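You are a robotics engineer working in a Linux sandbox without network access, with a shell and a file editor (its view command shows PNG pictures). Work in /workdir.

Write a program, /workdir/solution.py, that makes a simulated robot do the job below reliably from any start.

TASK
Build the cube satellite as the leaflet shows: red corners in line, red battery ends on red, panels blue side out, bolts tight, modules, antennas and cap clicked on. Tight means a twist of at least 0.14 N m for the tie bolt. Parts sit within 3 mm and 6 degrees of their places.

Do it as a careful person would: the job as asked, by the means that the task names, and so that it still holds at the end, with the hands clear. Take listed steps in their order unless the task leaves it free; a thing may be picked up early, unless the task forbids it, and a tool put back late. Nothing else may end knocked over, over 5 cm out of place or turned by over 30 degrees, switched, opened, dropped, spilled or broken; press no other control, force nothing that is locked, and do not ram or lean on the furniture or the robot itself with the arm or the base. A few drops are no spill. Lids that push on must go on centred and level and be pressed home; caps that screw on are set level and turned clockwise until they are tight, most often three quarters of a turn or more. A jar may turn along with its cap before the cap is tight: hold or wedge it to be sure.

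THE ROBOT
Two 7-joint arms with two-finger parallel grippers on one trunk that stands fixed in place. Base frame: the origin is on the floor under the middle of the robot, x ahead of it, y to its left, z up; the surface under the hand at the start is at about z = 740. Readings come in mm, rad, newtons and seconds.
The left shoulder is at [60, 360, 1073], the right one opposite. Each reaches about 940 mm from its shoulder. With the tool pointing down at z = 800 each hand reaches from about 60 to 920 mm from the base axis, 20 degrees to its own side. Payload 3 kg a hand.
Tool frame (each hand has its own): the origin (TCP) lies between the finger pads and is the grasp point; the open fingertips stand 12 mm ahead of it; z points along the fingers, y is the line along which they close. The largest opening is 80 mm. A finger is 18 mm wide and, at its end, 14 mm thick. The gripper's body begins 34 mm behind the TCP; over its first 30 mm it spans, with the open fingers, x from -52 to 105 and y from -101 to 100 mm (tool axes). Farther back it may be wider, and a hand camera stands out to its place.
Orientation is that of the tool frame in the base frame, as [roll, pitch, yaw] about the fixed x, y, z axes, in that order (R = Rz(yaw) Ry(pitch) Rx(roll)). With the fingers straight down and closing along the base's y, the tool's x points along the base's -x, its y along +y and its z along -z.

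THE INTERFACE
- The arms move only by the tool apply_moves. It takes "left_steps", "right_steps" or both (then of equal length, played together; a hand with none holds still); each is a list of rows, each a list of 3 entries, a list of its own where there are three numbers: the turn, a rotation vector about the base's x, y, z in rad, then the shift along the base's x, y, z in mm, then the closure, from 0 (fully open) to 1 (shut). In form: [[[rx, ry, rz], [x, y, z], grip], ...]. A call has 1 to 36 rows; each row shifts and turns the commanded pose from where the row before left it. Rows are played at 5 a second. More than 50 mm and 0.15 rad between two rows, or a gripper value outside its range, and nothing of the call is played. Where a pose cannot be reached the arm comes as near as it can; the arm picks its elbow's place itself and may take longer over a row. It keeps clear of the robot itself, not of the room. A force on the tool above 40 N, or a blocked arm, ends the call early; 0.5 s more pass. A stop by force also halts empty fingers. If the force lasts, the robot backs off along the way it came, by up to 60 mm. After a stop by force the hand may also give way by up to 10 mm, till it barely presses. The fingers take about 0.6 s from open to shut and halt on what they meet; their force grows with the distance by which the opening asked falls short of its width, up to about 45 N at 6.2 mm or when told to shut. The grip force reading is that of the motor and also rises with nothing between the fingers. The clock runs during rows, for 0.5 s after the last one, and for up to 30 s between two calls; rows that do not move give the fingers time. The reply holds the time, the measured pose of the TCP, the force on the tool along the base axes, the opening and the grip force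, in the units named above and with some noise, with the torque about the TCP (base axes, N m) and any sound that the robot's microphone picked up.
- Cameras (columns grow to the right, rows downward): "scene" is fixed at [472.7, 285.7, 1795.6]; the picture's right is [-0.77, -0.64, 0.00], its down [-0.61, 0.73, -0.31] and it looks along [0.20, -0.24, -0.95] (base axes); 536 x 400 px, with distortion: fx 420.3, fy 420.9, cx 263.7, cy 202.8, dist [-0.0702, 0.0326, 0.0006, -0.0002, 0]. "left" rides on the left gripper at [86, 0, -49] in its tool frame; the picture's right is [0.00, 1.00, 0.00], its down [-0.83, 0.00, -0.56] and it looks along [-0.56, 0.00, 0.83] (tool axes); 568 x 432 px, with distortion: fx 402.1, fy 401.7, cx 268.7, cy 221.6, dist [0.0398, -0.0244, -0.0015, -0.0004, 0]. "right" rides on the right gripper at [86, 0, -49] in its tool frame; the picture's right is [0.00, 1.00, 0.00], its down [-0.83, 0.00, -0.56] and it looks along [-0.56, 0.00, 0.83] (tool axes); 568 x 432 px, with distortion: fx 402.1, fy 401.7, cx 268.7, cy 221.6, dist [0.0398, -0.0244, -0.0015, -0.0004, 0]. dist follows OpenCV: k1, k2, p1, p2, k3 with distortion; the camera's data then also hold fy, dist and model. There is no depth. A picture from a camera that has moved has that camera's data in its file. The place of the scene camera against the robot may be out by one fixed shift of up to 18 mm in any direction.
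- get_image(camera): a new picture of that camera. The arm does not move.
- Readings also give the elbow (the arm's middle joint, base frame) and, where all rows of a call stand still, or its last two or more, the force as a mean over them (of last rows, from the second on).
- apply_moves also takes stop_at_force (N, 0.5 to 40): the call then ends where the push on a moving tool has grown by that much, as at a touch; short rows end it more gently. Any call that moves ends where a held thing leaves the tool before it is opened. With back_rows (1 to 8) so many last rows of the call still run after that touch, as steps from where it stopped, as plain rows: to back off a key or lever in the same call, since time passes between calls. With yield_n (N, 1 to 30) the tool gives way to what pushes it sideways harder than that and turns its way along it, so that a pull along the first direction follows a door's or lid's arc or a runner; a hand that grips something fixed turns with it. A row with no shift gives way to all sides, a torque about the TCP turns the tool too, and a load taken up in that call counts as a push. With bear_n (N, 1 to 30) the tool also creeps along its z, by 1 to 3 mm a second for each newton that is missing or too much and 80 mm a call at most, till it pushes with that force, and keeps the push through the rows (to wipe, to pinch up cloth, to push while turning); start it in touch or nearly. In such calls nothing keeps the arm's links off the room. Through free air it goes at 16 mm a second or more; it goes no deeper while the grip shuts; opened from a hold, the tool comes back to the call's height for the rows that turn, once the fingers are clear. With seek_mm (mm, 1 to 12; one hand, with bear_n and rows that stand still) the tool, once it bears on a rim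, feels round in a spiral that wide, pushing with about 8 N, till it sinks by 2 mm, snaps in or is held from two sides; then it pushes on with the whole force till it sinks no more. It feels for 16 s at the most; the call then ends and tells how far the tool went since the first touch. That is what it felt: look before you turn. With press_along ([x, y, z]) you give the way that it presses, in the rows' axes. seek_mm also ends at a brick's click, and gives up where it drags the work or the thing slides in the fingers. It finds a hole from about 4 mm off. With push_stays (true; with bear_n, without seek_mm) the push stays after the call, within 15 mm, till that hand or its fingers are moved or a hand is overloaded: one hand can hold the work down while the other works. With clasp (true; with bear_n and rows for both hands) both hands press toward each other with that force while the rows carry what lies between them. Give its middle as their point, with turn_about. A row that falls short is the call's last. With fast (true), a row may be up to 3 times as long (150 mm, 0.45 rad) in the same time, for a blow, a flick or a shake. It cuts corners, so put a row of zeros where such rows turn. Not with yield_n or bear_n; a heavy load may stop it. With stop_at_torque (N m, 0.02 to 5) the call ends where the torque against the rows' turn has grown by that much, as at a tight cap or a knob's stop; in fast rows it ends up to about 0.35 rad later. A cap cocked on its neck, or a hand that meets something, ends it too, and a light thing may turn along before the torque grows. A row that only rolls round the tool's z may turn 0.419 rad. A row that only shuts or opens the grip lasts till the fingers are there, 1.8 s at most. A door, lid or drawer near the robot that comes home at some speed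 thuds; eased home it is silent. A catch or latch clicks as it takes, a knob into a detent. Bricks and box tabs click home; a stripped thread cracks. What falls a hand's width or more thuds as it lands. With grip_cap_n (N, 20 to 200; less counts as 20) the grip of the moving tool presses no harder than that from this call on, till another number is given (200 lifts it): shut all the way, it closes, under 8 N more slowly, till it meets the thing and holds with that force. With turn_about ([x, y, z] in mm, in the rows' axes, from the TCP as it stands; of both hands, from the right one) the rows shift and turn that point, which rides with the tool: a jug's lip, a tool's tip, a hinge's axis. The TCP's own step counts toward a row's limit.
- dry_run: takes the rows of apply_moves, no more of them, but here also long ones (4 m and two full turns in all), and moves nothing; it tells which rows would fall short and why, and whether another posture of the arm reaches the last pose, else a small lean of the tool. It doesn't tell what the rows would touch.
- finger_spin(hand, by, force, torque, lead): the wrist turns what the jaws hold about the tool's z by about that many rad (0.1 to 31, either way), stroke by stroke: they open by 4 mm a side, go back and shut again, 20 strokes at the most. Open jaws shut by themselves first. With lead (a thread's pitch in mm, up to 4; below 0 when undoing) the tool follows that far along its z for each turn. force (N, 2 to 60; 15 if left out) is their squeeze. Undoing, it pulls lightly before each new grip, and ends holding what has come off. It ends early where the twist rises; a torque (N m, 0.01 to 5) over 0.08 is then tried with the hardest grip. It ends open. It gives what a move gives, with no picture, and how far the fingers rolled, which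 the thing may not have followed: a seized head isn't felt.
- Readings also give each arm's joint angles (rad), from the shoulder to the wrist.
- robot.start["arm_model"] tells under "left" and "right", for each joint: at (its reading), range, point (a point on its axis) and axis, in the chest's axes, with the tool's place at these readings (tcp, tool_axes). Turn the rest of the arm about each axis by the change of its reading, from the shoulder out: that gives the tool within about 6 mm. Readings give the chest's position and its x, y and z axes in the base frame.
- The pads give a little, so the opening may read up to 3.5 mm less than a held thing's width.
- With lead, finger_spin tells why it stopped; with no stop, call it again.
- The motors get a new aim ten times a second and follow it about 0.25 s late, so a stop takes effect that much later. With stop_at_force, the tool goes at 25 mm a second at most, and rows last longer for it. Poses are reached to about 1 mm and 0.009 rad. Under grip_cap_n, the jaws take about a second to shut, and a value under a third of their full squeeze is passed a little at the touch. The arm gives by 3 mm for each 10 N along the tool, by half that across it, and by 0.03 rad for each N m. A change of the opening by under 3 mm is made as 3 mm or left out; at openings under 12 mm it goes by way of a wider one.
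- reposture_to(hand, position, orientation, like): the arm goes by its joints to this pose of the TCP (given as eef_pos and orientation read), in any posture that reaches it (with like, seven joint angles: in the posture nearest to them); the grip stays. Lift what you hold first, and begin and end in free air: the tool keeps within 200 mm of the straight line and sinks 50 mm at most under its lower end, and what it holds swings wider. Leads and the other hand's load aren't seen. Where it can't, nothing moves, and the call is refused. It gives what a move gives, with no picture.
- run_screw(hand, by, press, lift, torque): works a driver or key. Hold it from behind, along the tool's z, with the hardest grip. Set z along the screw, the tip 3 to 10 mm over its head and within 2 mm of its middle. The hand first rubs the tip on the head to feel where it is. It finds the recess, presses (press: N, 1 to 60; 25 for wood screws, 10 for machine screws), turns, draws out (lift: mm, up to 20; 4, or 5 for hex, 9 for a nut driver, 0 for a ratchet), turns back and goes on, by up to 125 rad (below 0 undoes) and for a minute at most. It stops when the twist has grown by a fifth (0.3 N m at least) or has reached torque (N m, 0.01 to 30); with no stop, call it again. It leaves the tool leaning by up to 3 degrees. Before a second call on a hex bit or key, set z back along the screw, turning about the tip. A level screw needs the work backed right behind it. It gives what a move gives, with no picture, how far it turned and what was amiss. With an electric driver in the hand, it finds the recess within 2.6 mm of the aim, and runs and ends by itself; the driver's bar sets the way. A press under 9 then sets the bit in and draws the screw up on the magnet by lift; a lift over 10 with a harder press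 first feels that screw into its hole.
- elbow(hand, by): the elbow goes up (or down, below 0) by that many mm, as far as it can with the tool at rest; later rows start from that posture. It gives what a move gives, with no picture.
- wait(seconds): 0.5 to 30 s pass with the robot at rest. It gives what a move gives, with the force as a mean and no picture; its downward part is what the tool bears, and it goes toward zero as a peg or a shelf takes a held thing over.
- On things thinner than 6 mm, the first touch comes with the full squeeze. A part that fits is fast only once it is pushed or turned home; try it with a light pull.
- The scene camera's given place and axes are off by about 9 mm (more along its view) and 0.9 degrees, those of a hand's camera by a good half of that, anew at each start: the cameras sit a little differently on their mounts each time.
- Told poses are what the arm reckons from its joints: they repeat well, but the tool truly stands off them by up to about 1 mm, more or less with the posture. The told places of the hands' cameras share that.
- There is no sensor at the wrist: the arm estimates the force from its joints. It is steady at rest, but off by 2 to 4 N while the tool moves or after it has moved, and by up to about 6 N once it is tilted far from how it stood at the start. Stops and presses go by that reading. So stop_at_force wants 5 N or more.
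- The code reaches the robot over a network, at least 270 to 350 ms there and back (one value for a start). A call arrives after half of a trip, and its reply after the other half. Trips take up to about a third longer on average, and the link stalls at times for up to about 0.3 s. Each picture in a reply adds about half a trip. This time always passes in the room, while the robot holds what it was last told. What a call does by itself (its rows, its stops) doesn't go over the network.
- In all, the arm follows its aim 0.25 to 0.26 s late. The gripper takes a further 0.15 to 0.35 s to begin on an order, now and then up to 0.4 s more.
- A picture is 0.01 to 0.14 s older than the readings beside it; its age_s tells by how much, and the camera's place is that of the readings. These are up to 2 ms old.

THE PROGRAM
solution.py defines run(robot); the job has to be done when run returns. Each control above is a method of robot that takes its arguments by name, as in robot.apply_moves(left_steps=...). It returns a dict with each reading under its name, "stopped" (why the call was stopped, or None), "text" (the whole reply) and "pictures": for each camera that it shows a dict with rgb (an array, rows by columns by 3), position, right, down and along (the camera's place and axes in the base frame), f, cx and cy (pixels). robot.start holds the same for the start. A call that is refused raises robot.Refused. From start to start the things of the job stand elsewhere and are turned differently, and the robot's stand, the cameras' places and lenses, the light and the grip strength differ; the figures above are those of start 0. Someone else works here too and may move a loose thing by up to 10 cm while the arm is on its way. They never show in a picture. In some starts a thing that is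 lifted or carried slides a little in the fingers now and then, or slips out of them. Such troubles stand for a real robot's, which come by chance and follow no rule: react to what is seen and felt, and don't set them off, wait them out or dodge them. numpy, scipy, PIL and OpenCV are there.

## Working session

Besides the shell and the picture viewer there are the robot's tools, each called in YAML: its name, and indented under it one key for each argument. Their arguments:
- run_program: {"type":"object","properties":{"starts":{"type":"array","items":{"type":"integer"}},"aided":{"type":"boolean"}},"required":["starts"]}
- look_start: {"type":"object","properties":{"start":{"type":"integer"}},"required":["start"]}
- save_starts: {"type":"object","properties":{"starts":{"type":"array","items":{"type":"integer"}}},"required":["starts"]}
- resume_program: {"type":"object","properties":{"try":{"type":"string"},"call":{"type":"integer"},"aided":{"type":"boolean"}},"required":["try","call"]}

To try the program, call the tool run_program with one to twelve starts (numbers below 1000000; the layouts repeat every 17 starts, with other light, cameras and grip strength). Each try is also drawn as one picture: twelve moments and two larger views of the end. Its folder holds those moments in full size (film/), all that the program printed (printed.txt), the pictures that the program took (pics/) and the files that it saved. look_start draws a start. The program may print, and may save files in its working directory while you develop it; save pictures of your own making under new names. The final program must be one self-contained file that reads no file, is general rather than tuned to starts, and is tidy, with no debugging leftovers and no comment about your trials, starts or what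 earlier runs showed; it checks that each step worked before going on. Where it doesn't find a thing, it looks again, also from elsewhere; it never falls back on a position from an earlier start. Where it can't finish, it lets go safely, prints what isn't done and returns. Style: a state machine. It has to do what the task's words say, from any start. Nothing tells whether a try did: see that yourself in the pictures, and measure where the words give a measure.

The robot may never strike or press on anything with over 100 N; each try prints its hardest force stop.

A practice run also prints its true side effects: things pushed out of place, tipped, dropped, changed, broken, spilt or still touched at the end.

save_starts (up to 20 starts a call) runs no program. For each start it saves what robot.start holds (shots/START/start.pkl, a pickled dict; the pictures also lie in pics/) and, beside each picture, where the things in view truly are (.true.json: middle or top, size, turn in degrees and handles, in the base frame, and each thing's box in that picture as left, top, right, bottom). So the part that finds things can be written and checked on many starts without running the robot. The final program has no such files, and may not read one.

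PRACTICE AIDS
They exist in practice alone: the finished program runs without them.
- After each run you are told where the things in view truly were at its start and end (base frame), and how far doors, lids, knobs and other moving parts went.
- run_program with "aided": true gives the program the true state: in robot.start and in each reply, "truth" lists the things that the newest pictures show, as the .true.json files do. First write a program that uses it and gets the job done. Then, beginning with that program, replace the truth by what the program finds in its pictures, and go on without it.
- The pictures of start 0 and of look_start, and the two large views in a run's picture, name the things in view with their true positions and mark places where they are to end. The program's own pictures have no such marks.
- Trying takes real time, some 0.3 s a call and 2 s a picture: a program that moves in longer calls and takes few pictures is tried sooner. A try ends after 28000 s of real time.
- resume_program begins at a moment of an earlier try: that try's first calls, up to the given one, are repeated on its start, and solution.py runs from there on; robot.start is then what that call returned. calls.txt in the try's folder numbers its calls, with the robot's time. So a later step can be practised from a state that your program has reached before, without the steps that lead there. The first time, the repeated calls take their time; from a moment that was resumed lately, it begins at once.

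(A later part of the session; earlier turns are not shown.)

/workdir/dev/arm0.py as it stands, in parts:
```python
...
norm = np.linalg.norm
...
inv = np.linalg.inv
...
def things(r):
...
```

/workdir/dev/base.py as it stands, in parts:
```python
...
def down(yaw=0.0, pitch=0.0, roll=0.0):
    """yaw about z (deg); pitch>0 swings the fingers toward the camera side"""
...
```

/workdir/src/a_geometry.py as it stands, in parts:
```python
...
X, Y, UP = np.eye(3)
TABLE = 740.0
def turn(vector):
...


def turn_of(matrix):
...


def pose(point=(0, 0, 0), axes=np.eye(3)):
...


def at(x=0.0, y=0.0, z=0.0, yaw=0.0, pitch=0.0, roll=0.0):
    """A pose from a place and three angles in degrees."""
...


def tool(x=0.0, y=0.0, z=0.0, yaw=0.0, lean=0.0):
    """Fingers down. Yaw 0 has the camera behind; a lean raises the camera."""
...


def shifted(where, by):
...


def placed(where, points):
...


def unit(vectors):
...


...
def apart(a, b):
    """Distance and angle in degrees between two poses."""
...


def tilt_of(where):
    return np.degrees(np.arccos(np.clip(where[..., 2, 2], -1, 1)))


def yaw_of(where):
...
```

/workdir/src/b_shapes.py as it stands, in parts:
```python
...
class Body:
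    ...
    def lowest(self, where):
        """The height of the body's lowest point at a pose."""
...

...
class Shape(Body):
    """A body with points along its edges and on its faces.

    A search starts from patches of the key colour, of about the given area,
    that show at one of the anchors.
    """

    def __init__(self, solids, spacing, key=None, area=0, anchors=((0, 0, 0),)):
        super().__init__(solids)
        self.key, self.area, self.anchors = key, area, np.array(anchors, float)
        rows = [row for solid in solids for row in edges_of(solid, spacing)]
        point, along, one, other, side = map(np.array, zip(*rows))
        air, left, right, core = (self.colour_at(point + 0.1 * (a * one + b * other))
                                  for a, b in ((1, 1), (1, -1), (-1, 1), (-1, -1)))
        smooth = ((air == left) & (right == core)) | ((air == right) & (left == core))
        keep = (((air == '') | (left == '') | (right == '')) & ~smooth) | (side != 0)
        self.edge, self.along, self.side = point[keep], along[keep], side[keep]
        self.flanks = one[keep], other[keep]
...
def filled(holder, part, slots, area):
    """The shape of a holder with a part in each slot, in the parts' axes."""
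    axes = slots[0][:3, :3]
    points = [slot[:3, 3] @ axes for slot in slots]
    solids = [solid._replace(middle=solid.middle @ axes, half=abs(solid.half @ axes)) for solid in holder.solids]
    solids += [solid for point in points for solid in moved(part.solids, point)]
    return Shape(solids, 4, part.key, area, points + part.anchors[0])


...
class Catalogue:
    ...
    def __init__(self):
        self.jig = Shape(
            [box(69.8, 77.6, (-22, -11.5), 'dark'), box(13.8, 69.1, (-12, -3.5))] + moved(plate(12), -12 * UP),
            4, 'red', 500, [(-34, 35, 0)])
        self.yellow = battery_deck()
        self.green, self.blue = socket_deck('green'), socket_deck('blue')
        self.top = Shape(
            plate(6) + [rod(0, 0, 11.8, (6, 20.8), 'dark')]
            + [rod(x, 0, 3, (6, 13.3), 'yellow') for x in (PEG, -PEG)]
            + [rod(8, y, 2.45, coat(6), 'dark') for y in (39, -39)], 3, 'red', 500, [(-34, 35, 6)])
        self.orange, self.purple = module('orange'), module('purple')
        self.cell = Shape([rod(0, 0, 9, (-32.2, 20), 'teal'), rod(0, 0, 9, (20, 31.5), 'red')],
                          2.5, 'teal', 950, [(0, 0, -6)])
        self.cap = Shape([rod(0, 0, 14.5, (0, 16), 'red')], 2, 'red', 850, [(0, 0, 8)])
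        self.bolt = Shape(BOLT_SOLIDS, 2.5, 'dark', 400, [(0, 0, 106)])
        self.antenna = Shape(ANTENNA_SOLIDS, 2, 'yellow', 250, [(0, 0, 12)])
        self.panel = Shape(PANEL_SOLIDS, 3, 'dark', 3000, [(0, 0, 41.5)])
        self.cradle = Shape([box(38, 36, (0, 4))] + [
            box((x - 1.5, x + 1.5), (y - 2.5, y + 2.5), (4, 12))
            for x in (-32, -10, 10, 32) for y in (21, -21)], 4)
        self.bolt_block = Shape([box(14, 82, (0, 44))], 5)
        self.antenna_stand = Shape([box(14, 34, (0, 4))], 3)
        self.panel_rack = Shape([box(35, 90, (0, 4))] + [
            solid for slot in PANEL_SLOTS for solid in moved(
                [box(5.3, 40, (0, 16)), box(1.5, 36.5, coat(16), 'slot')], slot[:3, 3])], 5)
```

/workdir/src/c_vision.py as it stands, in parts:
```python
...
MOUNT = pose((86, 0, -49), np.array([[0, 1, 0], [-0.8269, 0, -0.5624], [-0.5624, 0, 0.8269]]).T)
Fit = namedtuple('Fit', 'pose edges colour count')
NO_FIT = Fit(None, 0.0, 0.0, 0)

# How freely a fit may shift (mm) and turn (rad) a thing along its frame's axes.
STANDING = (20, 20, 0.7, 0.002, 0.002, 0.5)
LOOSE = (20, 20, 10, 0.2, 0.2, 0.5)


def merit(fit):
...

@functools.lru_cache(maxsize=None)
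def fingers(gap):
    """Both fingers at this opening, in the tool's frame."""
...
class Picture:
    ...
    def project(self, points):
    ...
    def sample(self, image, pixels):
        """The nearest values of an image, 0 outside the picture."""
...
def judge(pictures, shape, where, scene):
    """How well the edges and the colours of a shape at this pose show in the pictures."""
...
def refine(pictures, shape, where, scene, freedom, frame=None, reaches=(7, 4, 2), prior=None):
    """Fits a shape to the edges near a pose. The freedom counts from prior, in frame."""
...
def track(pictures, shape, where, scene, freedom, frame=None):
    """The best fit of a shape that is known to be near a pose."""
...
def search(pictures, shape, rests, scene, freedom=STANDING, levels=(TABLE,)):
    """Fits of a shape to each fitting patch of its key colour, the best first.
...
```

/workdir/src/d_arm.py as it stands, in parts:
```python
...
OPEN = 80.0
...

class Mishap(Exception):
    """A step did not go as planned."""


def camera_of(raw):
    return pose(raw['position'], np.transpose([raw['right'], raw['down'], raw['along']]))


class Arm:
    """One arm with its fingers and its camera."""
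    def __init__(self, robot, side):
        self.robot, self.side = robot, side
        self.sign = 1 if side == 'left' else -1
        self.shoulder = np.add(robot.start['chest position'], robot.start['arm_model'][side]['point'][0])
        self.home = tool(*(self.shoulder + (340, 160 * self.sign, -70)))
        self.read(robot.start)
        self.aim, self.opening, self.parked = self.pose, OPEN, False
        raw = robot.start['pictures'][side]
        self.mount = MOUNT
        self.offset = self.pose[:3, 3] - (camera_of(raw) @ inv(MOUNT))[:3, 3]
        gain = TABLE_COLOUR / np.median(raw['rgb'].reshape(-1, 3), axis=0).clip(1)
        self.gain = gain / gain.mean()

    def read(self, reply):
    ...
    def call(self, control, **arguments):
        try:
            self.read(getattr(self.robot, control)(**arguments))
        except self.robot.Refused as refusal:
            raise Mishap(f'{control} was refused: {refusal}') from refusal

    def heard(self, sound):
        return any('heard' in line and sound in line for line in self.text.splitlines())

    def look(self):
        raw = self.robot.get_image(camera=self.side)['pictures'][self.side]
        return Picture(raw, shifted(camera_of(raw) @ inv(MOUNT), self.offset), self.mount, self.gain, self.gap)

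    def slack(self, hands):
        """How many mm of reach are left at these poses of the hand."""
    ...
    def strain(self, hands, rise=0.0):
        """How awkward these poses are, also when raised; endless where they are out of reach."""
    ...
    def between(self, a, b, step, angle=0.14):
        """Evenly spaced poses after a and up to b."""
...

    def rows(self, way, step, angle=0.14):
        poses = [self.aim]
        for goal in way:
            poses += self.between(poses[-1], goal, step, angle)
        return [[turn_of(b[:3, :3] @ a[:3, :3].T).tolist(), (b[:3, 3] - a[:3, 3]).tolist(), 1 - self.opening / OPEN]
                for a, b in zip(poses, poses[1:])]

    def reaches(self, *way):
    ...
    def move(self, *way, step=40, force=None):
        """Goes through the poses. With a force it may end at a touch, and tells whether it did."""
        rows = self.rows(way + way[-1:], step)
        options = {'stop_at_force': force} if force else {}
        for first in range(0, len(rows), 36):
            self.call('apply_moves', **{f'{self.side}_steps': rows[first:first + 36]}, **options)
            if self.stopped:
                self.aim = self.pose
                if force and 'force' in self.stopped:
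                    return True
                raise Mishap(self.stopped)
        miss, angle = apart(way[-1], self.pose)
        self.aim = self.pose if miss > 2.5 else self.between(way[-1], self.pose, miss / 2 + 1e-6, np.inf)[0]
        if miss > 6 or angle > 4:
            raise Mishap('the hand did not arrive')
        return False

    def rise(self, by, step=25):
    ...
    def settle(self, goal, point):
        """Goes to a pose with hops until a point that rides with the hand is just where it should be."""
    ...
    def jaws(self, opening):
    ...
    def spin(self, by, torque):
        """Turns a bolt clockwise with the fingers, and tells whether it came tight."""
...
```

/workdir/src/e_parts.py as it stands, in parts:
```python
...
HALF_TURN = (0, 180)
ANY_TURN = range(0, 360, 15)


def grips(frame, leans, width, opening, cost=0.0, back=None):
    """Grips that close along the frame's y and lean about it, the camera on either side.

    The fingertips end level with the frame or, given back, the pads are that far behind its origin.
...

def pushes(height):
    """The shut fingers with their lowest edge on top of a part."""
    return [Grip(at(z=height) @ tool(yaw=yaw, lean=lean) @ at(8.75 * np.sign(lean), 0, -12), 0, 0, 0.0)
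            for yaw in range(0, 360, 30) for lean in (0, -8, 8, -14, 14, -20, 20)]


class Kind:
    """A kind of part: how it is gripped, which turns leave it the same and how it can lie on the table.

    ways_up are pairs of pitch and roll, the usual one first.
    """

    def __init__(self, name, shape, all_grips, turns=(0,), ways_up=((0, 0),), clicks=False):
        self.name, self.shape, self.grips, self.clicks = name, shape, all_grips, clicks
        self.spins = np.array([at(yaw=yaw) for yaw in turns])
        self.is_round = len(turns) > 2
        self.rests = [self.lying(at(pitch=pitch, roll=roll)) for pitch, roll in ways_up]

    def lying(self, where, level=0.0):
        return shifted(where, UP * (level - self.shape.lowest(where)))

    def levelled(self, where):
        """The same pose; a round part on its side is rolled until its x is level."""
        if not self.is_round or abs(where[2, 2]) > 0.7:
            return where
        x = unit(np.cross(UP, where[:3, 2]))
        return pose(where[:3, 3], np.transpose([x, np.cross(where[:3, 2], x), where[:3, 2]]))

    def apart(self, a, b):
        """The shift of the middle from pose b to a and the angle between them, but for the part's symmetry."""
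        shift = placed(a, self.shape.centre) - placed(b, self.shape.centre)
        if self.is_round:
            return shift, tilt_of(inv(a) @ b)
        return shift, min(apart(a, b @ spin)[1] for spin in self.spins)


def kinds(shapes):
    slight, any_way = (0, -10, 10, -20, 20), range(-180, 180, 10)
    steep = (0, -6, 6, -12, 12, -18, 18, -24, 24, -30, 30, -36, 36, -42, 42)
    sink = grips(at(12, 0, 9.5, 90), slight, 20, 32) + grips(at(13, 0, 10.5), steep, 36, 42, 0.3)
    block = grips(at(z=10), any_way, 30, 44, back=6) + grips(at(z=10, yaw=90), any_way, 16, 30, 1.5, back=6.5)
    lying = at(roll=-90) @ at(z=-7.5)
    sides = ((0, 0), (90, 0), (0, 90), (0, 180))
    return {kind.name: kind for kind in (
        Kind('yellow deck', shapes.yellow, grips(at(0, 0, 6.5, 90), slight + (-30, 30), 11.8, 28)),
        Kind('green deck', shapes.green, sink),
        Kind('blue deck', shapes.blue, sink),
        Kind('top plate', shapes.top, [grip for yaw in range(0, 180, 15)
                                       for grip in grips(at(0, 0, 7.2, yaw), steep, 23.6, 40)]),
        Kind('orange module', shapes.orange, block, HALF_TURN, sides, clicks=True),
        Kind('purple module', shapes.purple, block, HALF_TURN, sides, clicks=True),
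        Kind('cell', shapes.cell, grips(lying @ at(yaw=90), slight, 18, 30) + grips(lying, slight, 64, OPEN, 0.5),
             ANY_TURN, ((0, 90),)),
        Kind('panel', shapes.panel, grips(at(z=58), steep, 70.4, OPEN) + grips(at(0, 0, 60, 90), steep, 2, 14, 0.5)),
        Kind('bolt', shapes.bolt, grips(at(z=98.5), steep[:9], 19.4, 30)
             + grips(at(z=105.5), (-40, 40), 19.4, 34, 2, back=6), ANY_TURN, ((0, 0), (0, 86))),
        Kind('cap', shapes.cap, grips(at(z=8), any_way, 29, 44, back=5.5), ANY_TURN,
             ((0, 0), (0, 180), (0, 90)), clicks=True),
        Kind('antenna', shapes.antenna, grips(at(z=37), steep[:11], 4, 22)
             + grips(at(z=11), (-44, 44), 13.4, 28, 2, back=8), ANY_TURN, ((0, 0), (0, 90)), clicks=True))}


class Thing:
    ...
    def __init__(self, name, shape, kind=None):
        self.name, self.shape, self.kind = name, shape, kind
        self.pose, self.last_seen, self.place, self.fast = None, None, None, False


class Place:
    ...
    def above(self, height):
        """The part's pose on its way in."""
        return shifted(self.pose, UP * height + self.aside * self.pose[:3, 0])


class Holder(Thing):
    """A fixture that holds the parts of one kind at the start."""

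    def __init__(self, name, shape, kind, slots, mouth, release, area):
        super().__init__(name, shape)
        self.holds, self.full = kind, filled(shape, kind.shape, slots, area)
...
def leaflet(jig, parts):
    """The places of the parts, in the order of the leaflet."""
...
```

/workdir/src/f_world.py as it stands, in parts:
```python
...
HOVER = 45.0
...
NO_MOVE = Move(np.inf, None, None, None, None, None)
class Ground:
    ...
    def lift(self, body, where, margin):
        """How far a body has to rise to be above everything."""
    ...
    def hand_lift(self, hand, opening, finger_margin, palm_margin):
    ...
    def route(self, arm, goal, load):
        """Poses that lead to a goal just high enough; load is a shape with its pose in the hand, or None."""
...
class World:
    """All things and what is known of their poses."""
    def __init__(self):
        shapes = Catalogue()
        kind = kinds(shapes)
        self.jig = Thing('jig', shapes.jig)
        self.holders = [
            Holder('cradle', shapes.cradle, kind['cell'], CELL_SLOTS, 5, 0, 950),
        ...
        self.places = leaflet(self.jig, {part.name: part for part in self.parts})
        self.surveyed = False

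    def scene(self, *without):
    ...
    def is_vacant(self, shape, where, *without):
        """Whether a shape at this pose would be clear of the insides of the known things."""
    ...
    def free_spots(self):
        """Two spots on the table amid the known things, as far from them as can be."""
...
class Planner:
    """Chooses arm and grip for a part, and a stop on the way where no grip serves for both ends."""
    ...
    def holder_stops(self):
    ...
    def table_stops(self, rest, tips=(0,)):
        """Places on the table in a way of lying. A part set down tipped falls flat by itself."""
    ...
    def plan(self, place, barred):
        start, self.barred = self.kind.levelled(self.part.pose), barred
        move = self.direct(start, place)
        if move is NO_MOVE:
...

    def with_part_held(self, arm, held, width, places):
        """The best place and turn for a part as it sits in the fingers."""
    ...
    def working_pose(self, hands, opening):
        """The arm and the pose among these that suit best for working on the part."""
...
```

```bash
cd /workdir; python3 - <<'E'
s=open('src/d_arm.py').read()
s=s.replace('''        self.aim, self.opening, self.parked = self.pose, OPEN, False
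''','''        self.aim, self.opening, self.parked, self.sounds = self.pose, OPEN, False, ''
''')
s=s.replace('''            raise Mishap(f'{control} was refused: {refusal}') from refusal

    def heard(self, sound):
        return any('heard' in line and sound in line for line in self.text.splitlines())
''','''            raise Mishap(f'{control} was refused: {refusal}') from refusal
        self.sounds += ''.join(line for line in self.text.splitlines() if 'heard' in line)

    def heard_click(self):
        """Whether something has clicked since the last time of asking."""
        sounds, self.sounds = self.sounds, ''
        return 'snap' in sounds or 'click' in sounds
''')
s=s.replace('''class Mishap(Exception):
    """A step did not go as planned."""
''','''class Mishap(Exception):
    """A step did not go as planned."""


class Slip(Mishap):
    """The part has left the fingers."""
''')
s=s.replace('''            self.call('apply_moves', **{f'{self.side}_steps': rows[first:first + 36]}, **options)
            if self.stopped:
                self.aim = self.pose
                if force and 'force' in self.stopped:
                    return True
                raise Mishap(self.stopped)
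        miss, angle = apart(way[-1], self.pose)
        self.aim = self.pose if miss > 2.5 else self.between(way[-1], self.pose, miss / 2 + 1e-6, np.inf)[0]
''','''            self.call('apply_moves', **{f'{self.side}_steps': rows[first:first + 36]}, **options)
            if self.stopped:
                self.aim = self.pose
                if 'left the tool' in self.stopped:
                    raise Slip(self.stopped)
                if force and 'force' in self.stopped:
                    return True
                raise Mishap(self.stopped)
        miss, angle = apart(way[-1], self.pose)
        self.aim = self.pose if miss > 2.5 else halfway(way[-1], self.pose)
''')
s=s.replace("def rows(self, way, step, angle=0.14):","def rows(self, way, step, angle=0.145):")
open('src/d_arm.py','w').write(s)
s=open('src/a_geometry.py').read()
s=s.replace('''def tilt_of(''','''def halfway(a, b):
    return pose((a[:3, 3] + b[:3, 3]) / 2, a[:3, :3] @ turn(turn_of(a[:3, :3].T @ b[:3, :3]) / 2))


def tilt_of(''')
open('src/a_geometry.py','w').write(s)
s=open('src/f_world.py').read()
s=s.replace("start, self.barred = self.kind.levelled(self.part.pose), barred","start, self.barred = self.part.pose, barred")
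open('src/f_world.py','w').write(s)
s=open('src/e_parts.py').read()
s=s.replace('''        self.pose, self.last_seen, self.place, self.fast = None, None, None, False
''','''        self.pose = self.last_seen = self.place = None
        self.fast = False

    def seen_at(self, where):
        self.pose = self.kind.levelled(where) if self.kind else where
        self.last_seen = placed(where, self.shape.centre)
''')
s=s.replace("grips(lying, slight, 64, OPEN, 0.5)","grips(lying, (0,), 64, OPEN, 0.5)")
s=s.replace('''        return shifted(self.pose, UP * height + self.aside * self.pose[:3, 0])
''','''        return shifted(self.pose, UP * height + self.aside * self.pose[:3, 0])

    def height_of(self, part):
        """How high a part stands above the seat, or None if it has not entered."""
        shift, angle = self.kind.apart(part.pose, self.pose)
        entered = norm(shift[:2]) < 2.5 + 0.05 * shift[2] and angle < 6 and shift[2] < self.mouth - 1
        return shift[2] if entered else None
''')
open('src/e_parts.py','w').write(s)
s=open('src/b_shapes.py').read()
s=s.replace('''    that show at one of the anchors.
    """

    def __init__(self, solids, spacing, key=None, area=0, anchors=((0, 0, 0),)):
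        super().__init__(solids)
        self.key, self.area, self.anchors = key, area, np.array(anchors, float)''','''    that show at one of the anchors. A fit with the merit sure counts as found.
    """

    def __init__(self, solids, spacing, key=None, area=0, anchors=((0, 0, 0),), sure=1.0):
        super().__init__(solids)
        self.key, self.area, self.anchors, self.sure = key, area, np.array(anchors, float), sure''')
s=s.replace("2, 'red', 850, [(0, 0, 8)])","2, 'red', 850, [(0, 0, 8)], 1.15)")
s=s.replace("points + part.anchors[0])","points + part.anchors[0], 1.1)")
open('src/b_shapes.py','w').write(s)
s=open('src/c_vision.py').read()
s=s.replace('''LOOSE = (20, 20, 10, 0.2, 0.2, 0.5)
''','''UNCALIBRATED = (20, 20, 6, 0.015, 0.015, 0.5)
LOOSE = (20, 20, 10, 0.2, 0.2, 0.5)
LEANING = (2, 2, 0.7, 0.05, 0.05, 0.04)
SETTLED = (2, 2, 1.5, 0.03, 0.03, 0.03)
FIXED = (1.5, 1.5, 1, 0.004, 0.004, 0.012)
IN_HAND = (3, 1, 3, 0.015, 0.08, 0.015)
''')
s=s.replace('''@functools.lru_cache(maxsize=None)
def fingers''','''def is_sure(fit, shape):
    return merit(fit) >= shape.sure and fit.edges > 0.55 and fit.count > 0.15 * len(shape.edge)


def confirms(fit, shape, expected):
    """Whether a fit is good enough; less will do where it lies just as expected."""
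    miss = norm(placed(fit.pose, shape.centre) - placed(expected, shape.centre))
    return is_sure(fit, shape) or (merit(fit) > 0.7 and fit.edges > 0.45 and miss < 3)


@functools.lru_cache(maxsize=None)
def fingers''')
s=s.replace("NO_FIT = Fit(None, 0.0, 0.0, 0)\n","")
open('src/c_vision.py','w').write(s)
E
cat > src/g_hands.py <<'E'
# ------------------------------------------------------ moving and looking

class Hands:
    """Both arms. One works at a time, while the other waits at its side."""

    def __init__(self, robot, world):
        self.world = world
        self.arms = [Arm(robot, 'left'), Arm(robot, 'right')]
        self.arm = self.arms[0]

    def park(self, arm):
        if not arm.parked:
            arm.move(*self.world.ground().route(arm, arm.home, None))
            arm.parked = True

    def travel(self, arm, goal, opening, load=None):
        for other in self.arms:
            if other is not arm:
                self.park(other)
        self.arm, arm.parked, arm.opening = arm, False, opening
        arm.move(*self.world.ground().route(arm, goal, load))

    def view(self, arm, target, distance, side, lean):
        """A picture of a point from about the wished view, or None where the arm cannot get there."""
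        ground, (x, y, _) = self.world.ground(), target - arm.shoulder
        for farther, flatter in sorted(itertools.product(range(5), range(6)), key=sum):
            hand = tool(yaw=np.degrees(np.arctan2(y, x)) + side, lean=lean - 8 * flatter)
            hand = shifted(hand, target - placed(hand @ arm.mount, (0, 0, distance + 25 * farther)))
            if arm.slack(hand) > 12 and arm.strain(hand) < 4 and ground.hand_lift(hand, OPEN, 20, 20) < 0:
                self.travel(arm, hand, OPEN)
                return arm.look()
        return None

    def views_of(self, target, distance, sides=(0, 65, -65)):
        """Yields pictures of a point from several sides."""
        arm = min(self.arms, key=lambda arm: norm(target - arm.shoulder) + 100 * arm.parked)
        for side in sides:
            picture = self.view(arm, target, distance, side, 12)
            if picture:
                yield picture

    def sweep(self):
        """Yields pictures of the whole table, each round from another side."""
        near = ((650, 130), (650, 370), (840, 370), (840, 130))
        wide = ((620, 20), (620, 260), (620, 500), (820, 520), (900, 280), (820, 20))
        for side, spots in ((0, near), (50, wide), (-50, wide)):
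            for arm in sorted(self.arms, key=lambda arm: arm.parked):
                for x, y in spots:
                    picture = self.view(arm, np.array([x, arm.sign * y, TABLE]), 310, -side * arm.sign, 10)
                    if picture:
                        yield picture


E
cat > src/h_job.py <<'E'
# ------------------------------------------------------- the state machine

MOST_TRIES = 8
TOUCH, NUDGE, PRESS = 6, 8, 27
TIGHT = 0.2
# Shifts along and across the camera's view that are tried while a part does not go in.
FEELERS = [(0, 0), (0, 0), (0.8, 0), (-0.8, 0), (0, 0.8), (0, -0.8), (1.6, 0), (-1.6, 0), (0, 1.6), (0, -1.6)]


class Job:
    """Each state is a method that returns the next state."""

    def __init__(self, robot):
        self.world = World()
        self.hands = Hands(robot, self.world)
        self.todo = list(self.world.places)
        self.part = self.move = self.held = self.mishap = None
        self.tries = self.presses = self.feeler = 0
        self.barred = set()

    @property
    def arm(self):
        return self.hands.arm

    @property
    def loose_bolts(self):
        return [part for part in self.world.parts if part.name == 'bolt' and part.place and not part.fast]

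    def run(self):
        state = self.find_jig
        while state:
            state = self.step(state)

    def step(self, state):
        try:
            return state()
        except Mishap as mishap:
            self.mishap = mishap
            self.tries += 1
            return self.recover if self.tries < MOST_TRIES else self.give_up

    # Finding the things

    def jig_in(self, picture):
        jig = self.world.jig
        fits = search([picture], jig.shape, [at(z=22)], [], UNCALIBRATED, TABLE + np.array([-9, 0, 9]))
        return fits[0].pose if fits and is_sure(fits[0], jig.shape) else None

    def find_jig(self):
        for picture in itertools.chain(map(Arm.look, self.hands.arms), self.hands.sweep()):
            where = self.jig_in(picture)
            if where is not None:
                self.world.jig.seen_at(at(*where[:2, 3], TABLE + 22, yaw_of(where)))
                return self.calibrate
        raise Mishap('the jig is not in sight')

    def calibrate(self):
        """Finds how each camera sits on its hand, from views of the jig."""
        jig = self.world.jig
        for arm in self.hands.arms:
            pictures, seen_at = [], []
            for distance, side, lean in ((240, 80, 10), (300, 40, -12), (230, 0, 20), (300, -40, -12), (240, -80, 10)):
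                picture = self.hands.view(arm, jig.pose[:3, 3], distance, side + 7 * self.tries, lean)
                where = self.jig_in(picture) if picture else None
                if where is not None:
                    pictures.append(picture)
                    seen_at.append(inv(picture.camera) @ refine([picture], jig.shape, where, [], LOOSE).pose)
            if len(pictures) < 3:
                raise Mishap('the jig shows in too few views')
            mount, where = calibrate(pictures, jig.shape, arm.mount, jig.pose, seen_at)
            if judge(pictures, jig.shape, where, []).edges < 0.55:
                raise Mishap('the views of the jig do not agree')
            arm.mount = mount
            jig.seen_at(where)
        self.world.calibrated = True
        return self.survey

    def whole_in(self, picture, shape, rest):
        """The pose of a shape that stands on the table in full view, or None."""
        for fit in search([picture], shape, [rest], self.world.scene()):
            inside = picture.sample(picture.valid, picture.project(placed(fit.pose, shape.skin))[0]).mean()
            if is_sure(fit, shape) and inside > 0.9 and self.world.is_vacant(shape, fit.pose):
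                return fit.pose
        return None

    def survey(self):
        world = self.world
        held_kinds = [holder.holds for holder in world.holders]
        missing = [thing for thing in world.holders + world.parts if thing.pose is None and thing.kind not in held_kinds]
        for picture in self.hands.sweep():
            for thing in list(missing):
                if thing in world.holders:
                    where = self.whole_in(picture, thing.full, thing.rest)
                    if where is not None:
                        thing.seen_at(where @ inv(thing.rest))
                        self.fill(thing, picture)
                else:
                    where = self.whole_in(picture, thing.shape, thing.kind.rests[0])
                    if where is not None:
                        thing.seen_at(where)
            missing = [thing for thing in missing if thing.pose is None]
            if not missing:
                break
        if any(holder.pose is None for holder in world.holders):
            raise Mishap('not in sight: ' + ', '.join(thing.name for thing in missing))
        world.surveyed, self.tries = True, 0
        return self.choose

    def fill(self, holder, picture):
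        """Finds which way round each part stands in its holder."""
        parts = [part for part in self.world.parts if part.kind is holder.holds]
        for part, slot in zip(parts, holder.slots):
            part.seen_at(slot[0].pose)
        for part, slot in zip(parts, holder.slots):
            fits = [refine([picture], part.shape, place.pose, self.world.scene(part), LEANING) for place in slot]
            if merit(fits[1]) > merit(fits[0]) + 0.25:
                part.seen_at(slot[1].pose)

    def likely_spots(self, part):
        """Yields where a lost part was last, then wherever something like it shows."""
        if part.last_seen is not None:
            yield part.last_seen
        for picture in self.hands.sweep():
            fits = search([picture], part.shape, part.kind.rests, self.world.scene(), LOOSE)
            for fit in fits[:2]:
                if merit(fit) > 0.85 * part.shape.sure and self.world.is_vacant(part.shape, fit.pose):
                    yield placed(fit.pose, part.shape.centre)

    def locate(self):
        """Looks for the part on the table, and then on top of the other things."""
        part, shape = self.part, self.part.shape
        part.pose = None
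        scene = self.world.scene()
        for spot in self.likely_spots(part):
            pictures = list(self.hands.views_of(spot, 240))
            for freedom, levels in ((STANDING, (TABLE,)), (LOOSE, TABLE + np.arange(4, 125, 11))):
                for fit in search(pictures, shape, part.kind.rests, scene, freedom, levels)[:4]:
                    freer = track(pictures, shape, fit.pose, scene, LOOSE)
                    fit = freer if merit(freer) > merit(fit) + 0.08 else fit
                    if is_sure(fit, shape) and self.world.is_vacant(shape, fit.pose):
                        part.seen_at(fit.pose)
                        return self.choose
        self.tries += 3
        raise Mishap(f'the {part.name} is not in sight')

    def follow_host(self, host, picture, scene):
        """Corrects the pose of a host by this picture, and with it all that is built."""
        fit = track([picture], host.shape, host.pose, scene, FIXED)
        if confirms(fit, host.shape, host.pose):
            change = fit.pose @ inv(host.pose)
            built = [self.world.jig] + [part for part in self.world.parts if part.place]
            for thing in built if host in built else [host]:
                thing.seen_at(change @ thing.pose)

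    # Taking a part to its place

    def choose(self):
        """Decides what to do next for the first open step of the leaflet."""
        if self.loose_bolts and self.todo[0].kind.name != 'bolt':
            return self.tighten
        if not self.todo:
            return self.finish
        kind = self.todo[0].kind
        parts = [part for part in self.world.parts if part.kind is kind and not part.place]
        for self.part in parts:
            if self.part.pose is None:
                return self.locate
            for place in self.todo:
                height = place.height_of(self.part) if place.kind is kind else None
                if height is not None:
                    self.move = NO_MOVE._replace(place=place)
                    if self.is_home(height):
                        return self.accept
                    if self.presses < 3:
                        return self.press
        plans = [(Planner(self.world, self.hands.arms, part).plan(self.todo[0], self.barred), part) for part in parts]
        self.move, self.part = min(plans, key=lambda plan: plan[0].cost)
        if self.move is NO_MOVE:
            self.part.pose = None
            raise Mishap(f'no grip takes the {kind.name} to its place')
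        return self.approach

    def is_home(self, height):
        place = self.move.place
        if place.kind.clicks:
            return height < 2.5 and self.part.fast or height < 1.2 and self.presses >= 2
        return height < (4 if place.mouth > 50 else 1.8)

    def approach(self):
        """Looks at the part from just above it."""
        part, move = self.part, self.move
        put = move.place.above(move.place.release) @ move.spin @ inv(part.pose) @ move.hand
        if not move.arm.reaches(move.hand, put):
            self.bar_grip()
        self.hands.travel(move.arm, shifted(move.hand, UP * HOVER), move.grip.opening)
        leans = any(holder.holds is part.kind for holder in self.world.holders)
        fit = track([move.arm.look()], part.shape, part.pose, self.world.scene(part), LEANING if leans else STANDING)
        if not confirms(fit, part.shape, part.pose):
            part.pose = None
            raise Mishap(f'the {part.name} is not where it was')
        hand = fit.pose @ inv(part.pose) @ move.hand
        miss, angle = apart(hand, move.hand)
        part.seen_at(fit.pose)
        if miss > 8 or angle > 8:
            raise Mishap(f'the {part.name} has moved')
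        self.move = move._replace(hand=hand)
        return self.pick

    def bar_grip(self):
        self.barred.add((self.move.arm.side, self.move.grip.hand.tobytes()))

    def pick(self):
        arm, part, hand, grip = self.arm, self.part, self.move.hand, self.move.grip
        arm.move(shifted(hand, UP * (HOVER - 8)), step=10)
        arm.move(hand, step=5, force=TOUCH + 1)
        if arm.pose[2, 3] > hand[2, 3] + 3:
            self.bar_grip()
            raise Mishap(f'the fingers met something above the {part.name}')
        arm.jaws(0)
        if abs(arm.gap + 1 - grip.width) > 3.5:
            part.pose = None
            raise Mishap(f'the fingers missed the {part.name}')
        self.held, part.pose, part.fast = inv(arm.pose) @ part.pose, None, False
        self.presses = self.feeler = 0
        arm.rise(self.world.ground().hand_lift(arm.aim, 0, 0, 0).clip(0) + 8, step=8)
        return self.carry

    def hand_at(self, height):
        """The hand's pose that has the held part that high above its seat."""
        return self.move.place.above(height) @ self.move.spin @ inv(self.held)

    def carry(self):
        self.hands.travel(self.arm, self.hand_at(self.move.place.mouth + 9), 0, (self.part.shape, self.held))
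        if self.arm.gap < self.move.grip.width - 6:
            raise Slip(f'the {self.part.name} is no longer between the fingers')
        return self.align

    def align(self):
        """Measures the part in the fingers and its host in one picture."""
        arm, shape, place = self.arm, self.part.shape, self.move.place
        picture, scene = arm.look(), self.world.scene()
        expected = picture.hand @ self.held
        fit = track([picture], shape, expected, scene, IN_HAND, picture.hand)
        if not confirms(fit, shape, expected):
            fit = max([fit] + [track([picture], shape, shifted(expected, UP * slide), scene, LOOSE, picture.hand)
                               for slide in (0, -6, -12)], key=merit)
        if confirms(fit, shape, expected):
            self.held = inv(picture.hand) @ fit.pose
        if place.host:
            self.follow_host(place.host, picture, self.world.scene(place.host) + [(shape, picture.hand @ self.held)])
        miss, angle = apart(self.hand_at(place.mouth + 9), arm.pose)
        if miss < 5 and angle < 3:
            return self.lower
        planner = Planner(self.world, self.hands.arms, self.part)
        move = planner.with_part_held(arm, self.held, self.move.grip.width, [place])
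        if move is NO_MOVE:
            return self.set_aside
        self.move = self.move._replace(spin=move.spin)
        return self.carry

    def lower(self):
        """Brings the part down into its place, and tells by the height whether it went in."""
        arm, place = self.arm, self.move.place
        across = unit(np.cross(UP, arm.pose[:3, 3] - placed(arm.pose, arm.mount[:3, 3])))
        along, aside = FEELERS[self.feeler]
        shift = along * np.cross(across, UP) + aside * across
        inside, end = max(place.mouth - 6, place.release), place.release or -2.5
        arm.heard_click()
        arm.settle(shifted(self.hand_at(place.mouth + 3), shift), self.held[:3, 3])
        touched = arm.move(shifted(self.hand_at(max(place.mouth - 7, end)), shift), step=1.5, force=TOUCH)
        if place.mouth and arm.pose[2, 3] - self.hand_at(0)[2, 3] > (place.mouth + inside) / 2:
            arm.move(shifted(arm.aim, UP * (self.hand_at(place.mouth + 9)[2, 3] - arm.aim[2, 3])), step=5)
            self.feeler += 1
            return self.align if self.feeler < len(FEELERS) else self.set_aside
        if not touched and end < place.mouth - 7:
            arm.move(shifted(self.hand_at(end), shift), step=2 if end < 0 else 4, force=TOUCH + 1)
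        if place in self.todo and place.kind.clicks and not place.release:
            arm.move(shifted(self.hand_at(-10), shift), step=1.5, force=PRESS)
        return self.release

    def release(self):
        arm, grip, ground = self.arm, self.move.grip, self.world.ground()
        openings = [gap for gap in (grip.opening, grip.width + 6, grip.width + 3.5)
                    if ground.lift(fingers(round(gap, 1)), arm.pose, 0.3) < 0]
        arm.jaws(openings[0] if openings else grip.width + 1.5)
        self.part.last_seen = placed(arm.pose @ self.held, self.part.shape.centre)
        self.held = None
        arm.move(shifted(arm.aim, UP * 15), step=5)
        arm.rise(HOVER - 15)
        self.part.fast = arm.heard_click()
        return self.check

    def check(self):
        """Looks where the part has come to rest, from more sides if need be."""
        part, place, scene = self.part, self.move.place, self.world.scene(self.part)
        seat = place.pose @ self.move.spin if part.pose is None else min(
            place.pose @ part.kind.spins, key=lambda where: apart(where, part.pose)[1])
        pictures = []
        for picture in itertools.chain([self.arm.look()], self.hands.views_of(placed(seat, part.shape.centre), 190)):
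            pictures.append(picture)
            rough = max((refine(pictures, part.shape, shifted(seat, UP * height), scene, FIXED, reaches=(4, 2))
                         for height in np.arange(0, place.mouth + 3, 2.5)), key=merit)
            fit = track(pictures, part.shape, rough.pose, scene, SETTLED)
            fit = fit if merit(fit) > merit(rough) + 0.05 else rough
            if confirms(fit, part.shape, seat):
                part.seen_at(fit.pose)
                self.tries += 0.5
                return self.choose if self.tries < MOST_TRIES else self.give_up
        return self.locate

    def press(self):
        """Pushes a part that has entered its place home with the shut fingers."""
        part, place = self.part, self.move.place
        highest = part.shape.skin[:, 2].max() if abs(part.pose[2, 2]) > 0.7 else part.shape.skin[:, 0].max()
        top = pose(part.pose[:3, 3] + highest * (part.pose[:3, 2] if abs(part.pose[2, 2]) > 0.7 else UP))
        arm, hand = Planner(self.world, self.hands.arms, part).working_pose(top @ PUSHES, 0)
        self.hands.travel(arm, shifted(hand, UP * 20), 0)
        arm.move(shifted(hand, UP * 5), step=6)
        arm.heard_click()
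        force = PRESS + 5 * self.presses if part.kind.clicks else NUDGE
        self.presses += 1
        arm.move(shifted(hand, -UP * (place.height_of(part) + 0.45 * force)), step=2, force=force)
        arm.move(shifted(hand, UP * HOVER), step=15)
        part.fast |= arm.heard_click()
        arm.jaws(50)
        return self.check

    def accept(self):
        part, place = self.part, self.move.place
        if not part.kind.is_round:
            part.seen_at(at(*part.pose[:2, 3], place.pose[2, 3], yaw_of(part.pose)))
        part.place, part.fast = place, False
        self.todo.remove(place)
        self.tries = self.presses = 0
        self.barred.clear()
        return self.choose

    def tighten(self):
        """Turns a bolt until its twist rises, and looks whether its head is down."""
        bolt = self.part = self.loose_bolts[0]
        top = bolt.place.host
        arm, hand = Planner(self.world, self.hands.arms, bolt).working_pose(pose(bolt.pose[:3, 3]) @ TURNING, 30)
        self.hands.travel(arm, shifted(hand, UP * HOVER), 30)
        picture = arm.look()
        self.follow_host(top, picture, self.world.scene(top))
        hand = shifted(hand, np.append(bolt.place.pose[:2, 3] - hand[:2, 3] - 9 * hand[:2, 2], 0))
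        arm.move(shifted(hand, UP * 18), step=15)
        arm.move(hand, step=4, force=TOUCH + 1)
        if arm.pose[2, 3] > hand[2, 3] + 3:
            raise Mishap('the fingers met something above the bolt')
        tight = any(arm.spin(25, TIGHT) for _ in range(2))
        arm.jaws(32)
        arm.rise(HOVER)
        picture, scene = arm.look(), self.world.scene(bolt)
        fit = max((refine([picture], bolt.shape, shifted(bolt.place.pose, UP * height), scene, FIXED)
                   for height in (-5, -2.5, 0)), key=merit)
        bolt.seen_at(fit.pose)
        if not tight or fit.pose[2, 3] > bolt.place.pose[2, 3] - 2.5:
            raise Mishap('a bolt is not tight')
        bolt.fast, self.tries = True, 0
        return self.choose

    # When something goes wrong, and the end

    def set_aside(self):
        """Puts the held part back into its holder or on the table, to take it anew."""
        planner = Planner(self.world, self.hands.arms, self.part)
        stops = planner.holder_stops() or [stop for rest in self.part.kind.rests for stop in planner.table_stops(rest)]
        stops = [stop for stop in stops if stop is not self.move.place]
        move = planner.with_part_held(self.arm, self.held, self.move.grip.width, stops)
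        self.tries += 1
        if move is NO_MOVE or self.tries > MOST_TRIES + 2:
            return self.give_up
        self.move, self.feeler = self.move._replace(place=move.place, spin=move.spin), 0
        return self.carry

    def recover(self):
        """Gets the hand clear after a mishap and takes the job up again."""
        arm = self.arm
        if not self.world.surveyed:
            arm.rise(20)
            if self.world.jig.pose is None:
                return self.find_jig
            return self.survey if self.world.calibrated else self.calibrate
        if self.held is not None and not isinstance(self.mishap, Slip):
            arm.rise(15, step=5)
            return self.carry if self.tries < MOST_TRIES - 3 else self.set_aside
        if self.held is not None:
            self.part.last_seen = np.append(placed(arm.pose @ self.held, self.part.shape.centre)[:2], TABLE + 20)
            self.held = None
        elif arm.opening == 0 and self.move.grip:
            arm.jaws(self.move.grip.opening)
        arm.rise(max(self.world.ground().hand_lift(arm.aim, arm.opening, 10, 10), 25), step=10)
        return self.choose

    def give_up(self):
        """Lets go low over the table and says what is left."""
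        arm = self.arm
        try:
            if self.held is not None and not isinstance(self.mishap, Slip):
                spot = self.world.free_spots()[0]
                hand = shifted(arm.aim, np.append(spot, TABLE + 125) - placed(arm.aim @ self.held, self.part.shape.centre))
                self.hands.travel(arm, hand, 0, (self.part.shape, self.held))
                arm.move(shifted(hand, -UP * 130), step=5, force=TOUCH)
                arm.jaws(min(self.move.grip.width + 20, OPEN))
            arm.rise(HOVER, step=10)
        except Mishap as mishap:
            print(f'While letting go: {mishap}')
        print(f'Stopped: {self.mishap}')
        return self.finish

    def finish(self):
        for arm in self.hands.arms:
            try:
                self.hands.park(arm)
            except Mishap as mishap:
                print(f'The {arm.side} arm did not get back: {mishap}')
        left = [place.kind.name for place in self.todo] + ['tightening a bolt'] * len(self.loose_bolts)
        print('Not done: ' + ', '.join(left) if left else 'The satellite is built.')


def run(robot):
    Job(robot).run()
E
python3 - <<'E'
s=open('/workdir/src/e_parts.py').read()
a=s.index('def pushes('); b=s.index('class Kind:')
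s=s[:a]+s[b:]
s=s.replace('''ANY_TURN = range(0, 360, 15)
''','''ANY_TURN = range(0, 360, 15)
# The shut fingers with their lowest edge on a point, and the fingers around a bolt's head.
PUSHES = np.array([tool(yaw=yaw, lean=lean) @ at(-8.75 * np.sign(-lean), 0, -12)
                   for yaw in ANY_TURN for lean in (0, -8, 8, -14, 14, -20, 20)])
TURNING = np.array([tool(z=114, yaw=yaw, lean=lean) for yaw in ANY_TURN for lean in (0, -2.5, -5)])
''')
open('/workdir/src/e_parts.py','w').write(s)
s=open('/workdir/src/f_world.py').read()
s=s.replace("        self.surveyed = False\n","        self.calibrated = self.surveyed = False\n")
open('/workdir/src/f_world.py','w').write(s)
E
python3 - <<'E'
exec(open('/workdir/dev/t.py').read())
for T in PUSHES[:7]: print(fingers(0).lowest(T), T[:3,3], T[:3,2])
print(tool(lean=20)@MOUNT)
E
```

```text
-8.881784197001252e-16 [-0.  0. 12.] [ 0.  0. -1.]
8.881784197001252e-16 [ 6.99  0.   13.1 ] [ 0.14  0.   -0.99]
-8.881784197001252e-16 [-6.99  0.   13.1 ] [-0.14  0.   -0.99]
0.0 [ 5.59  0.   13.76] [ 0.24  0.   -0.97]
0.0 [-5.59  0.   13.76] [-0.24  0.   -0.97]
0.0 [ 4.12  0.   14.27] [ 0.34  0.   -0.94]
0.0 [-4.12  0.   14.27] [-0.34  0.   -0.94]
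[[  0.     0.97   0.25 -64.05]
 [  1.     0.     0.     0.  ]
 [  0.     0.25  -0.97  75.46]
 [  0.     0.     0.     1.  ]]
```

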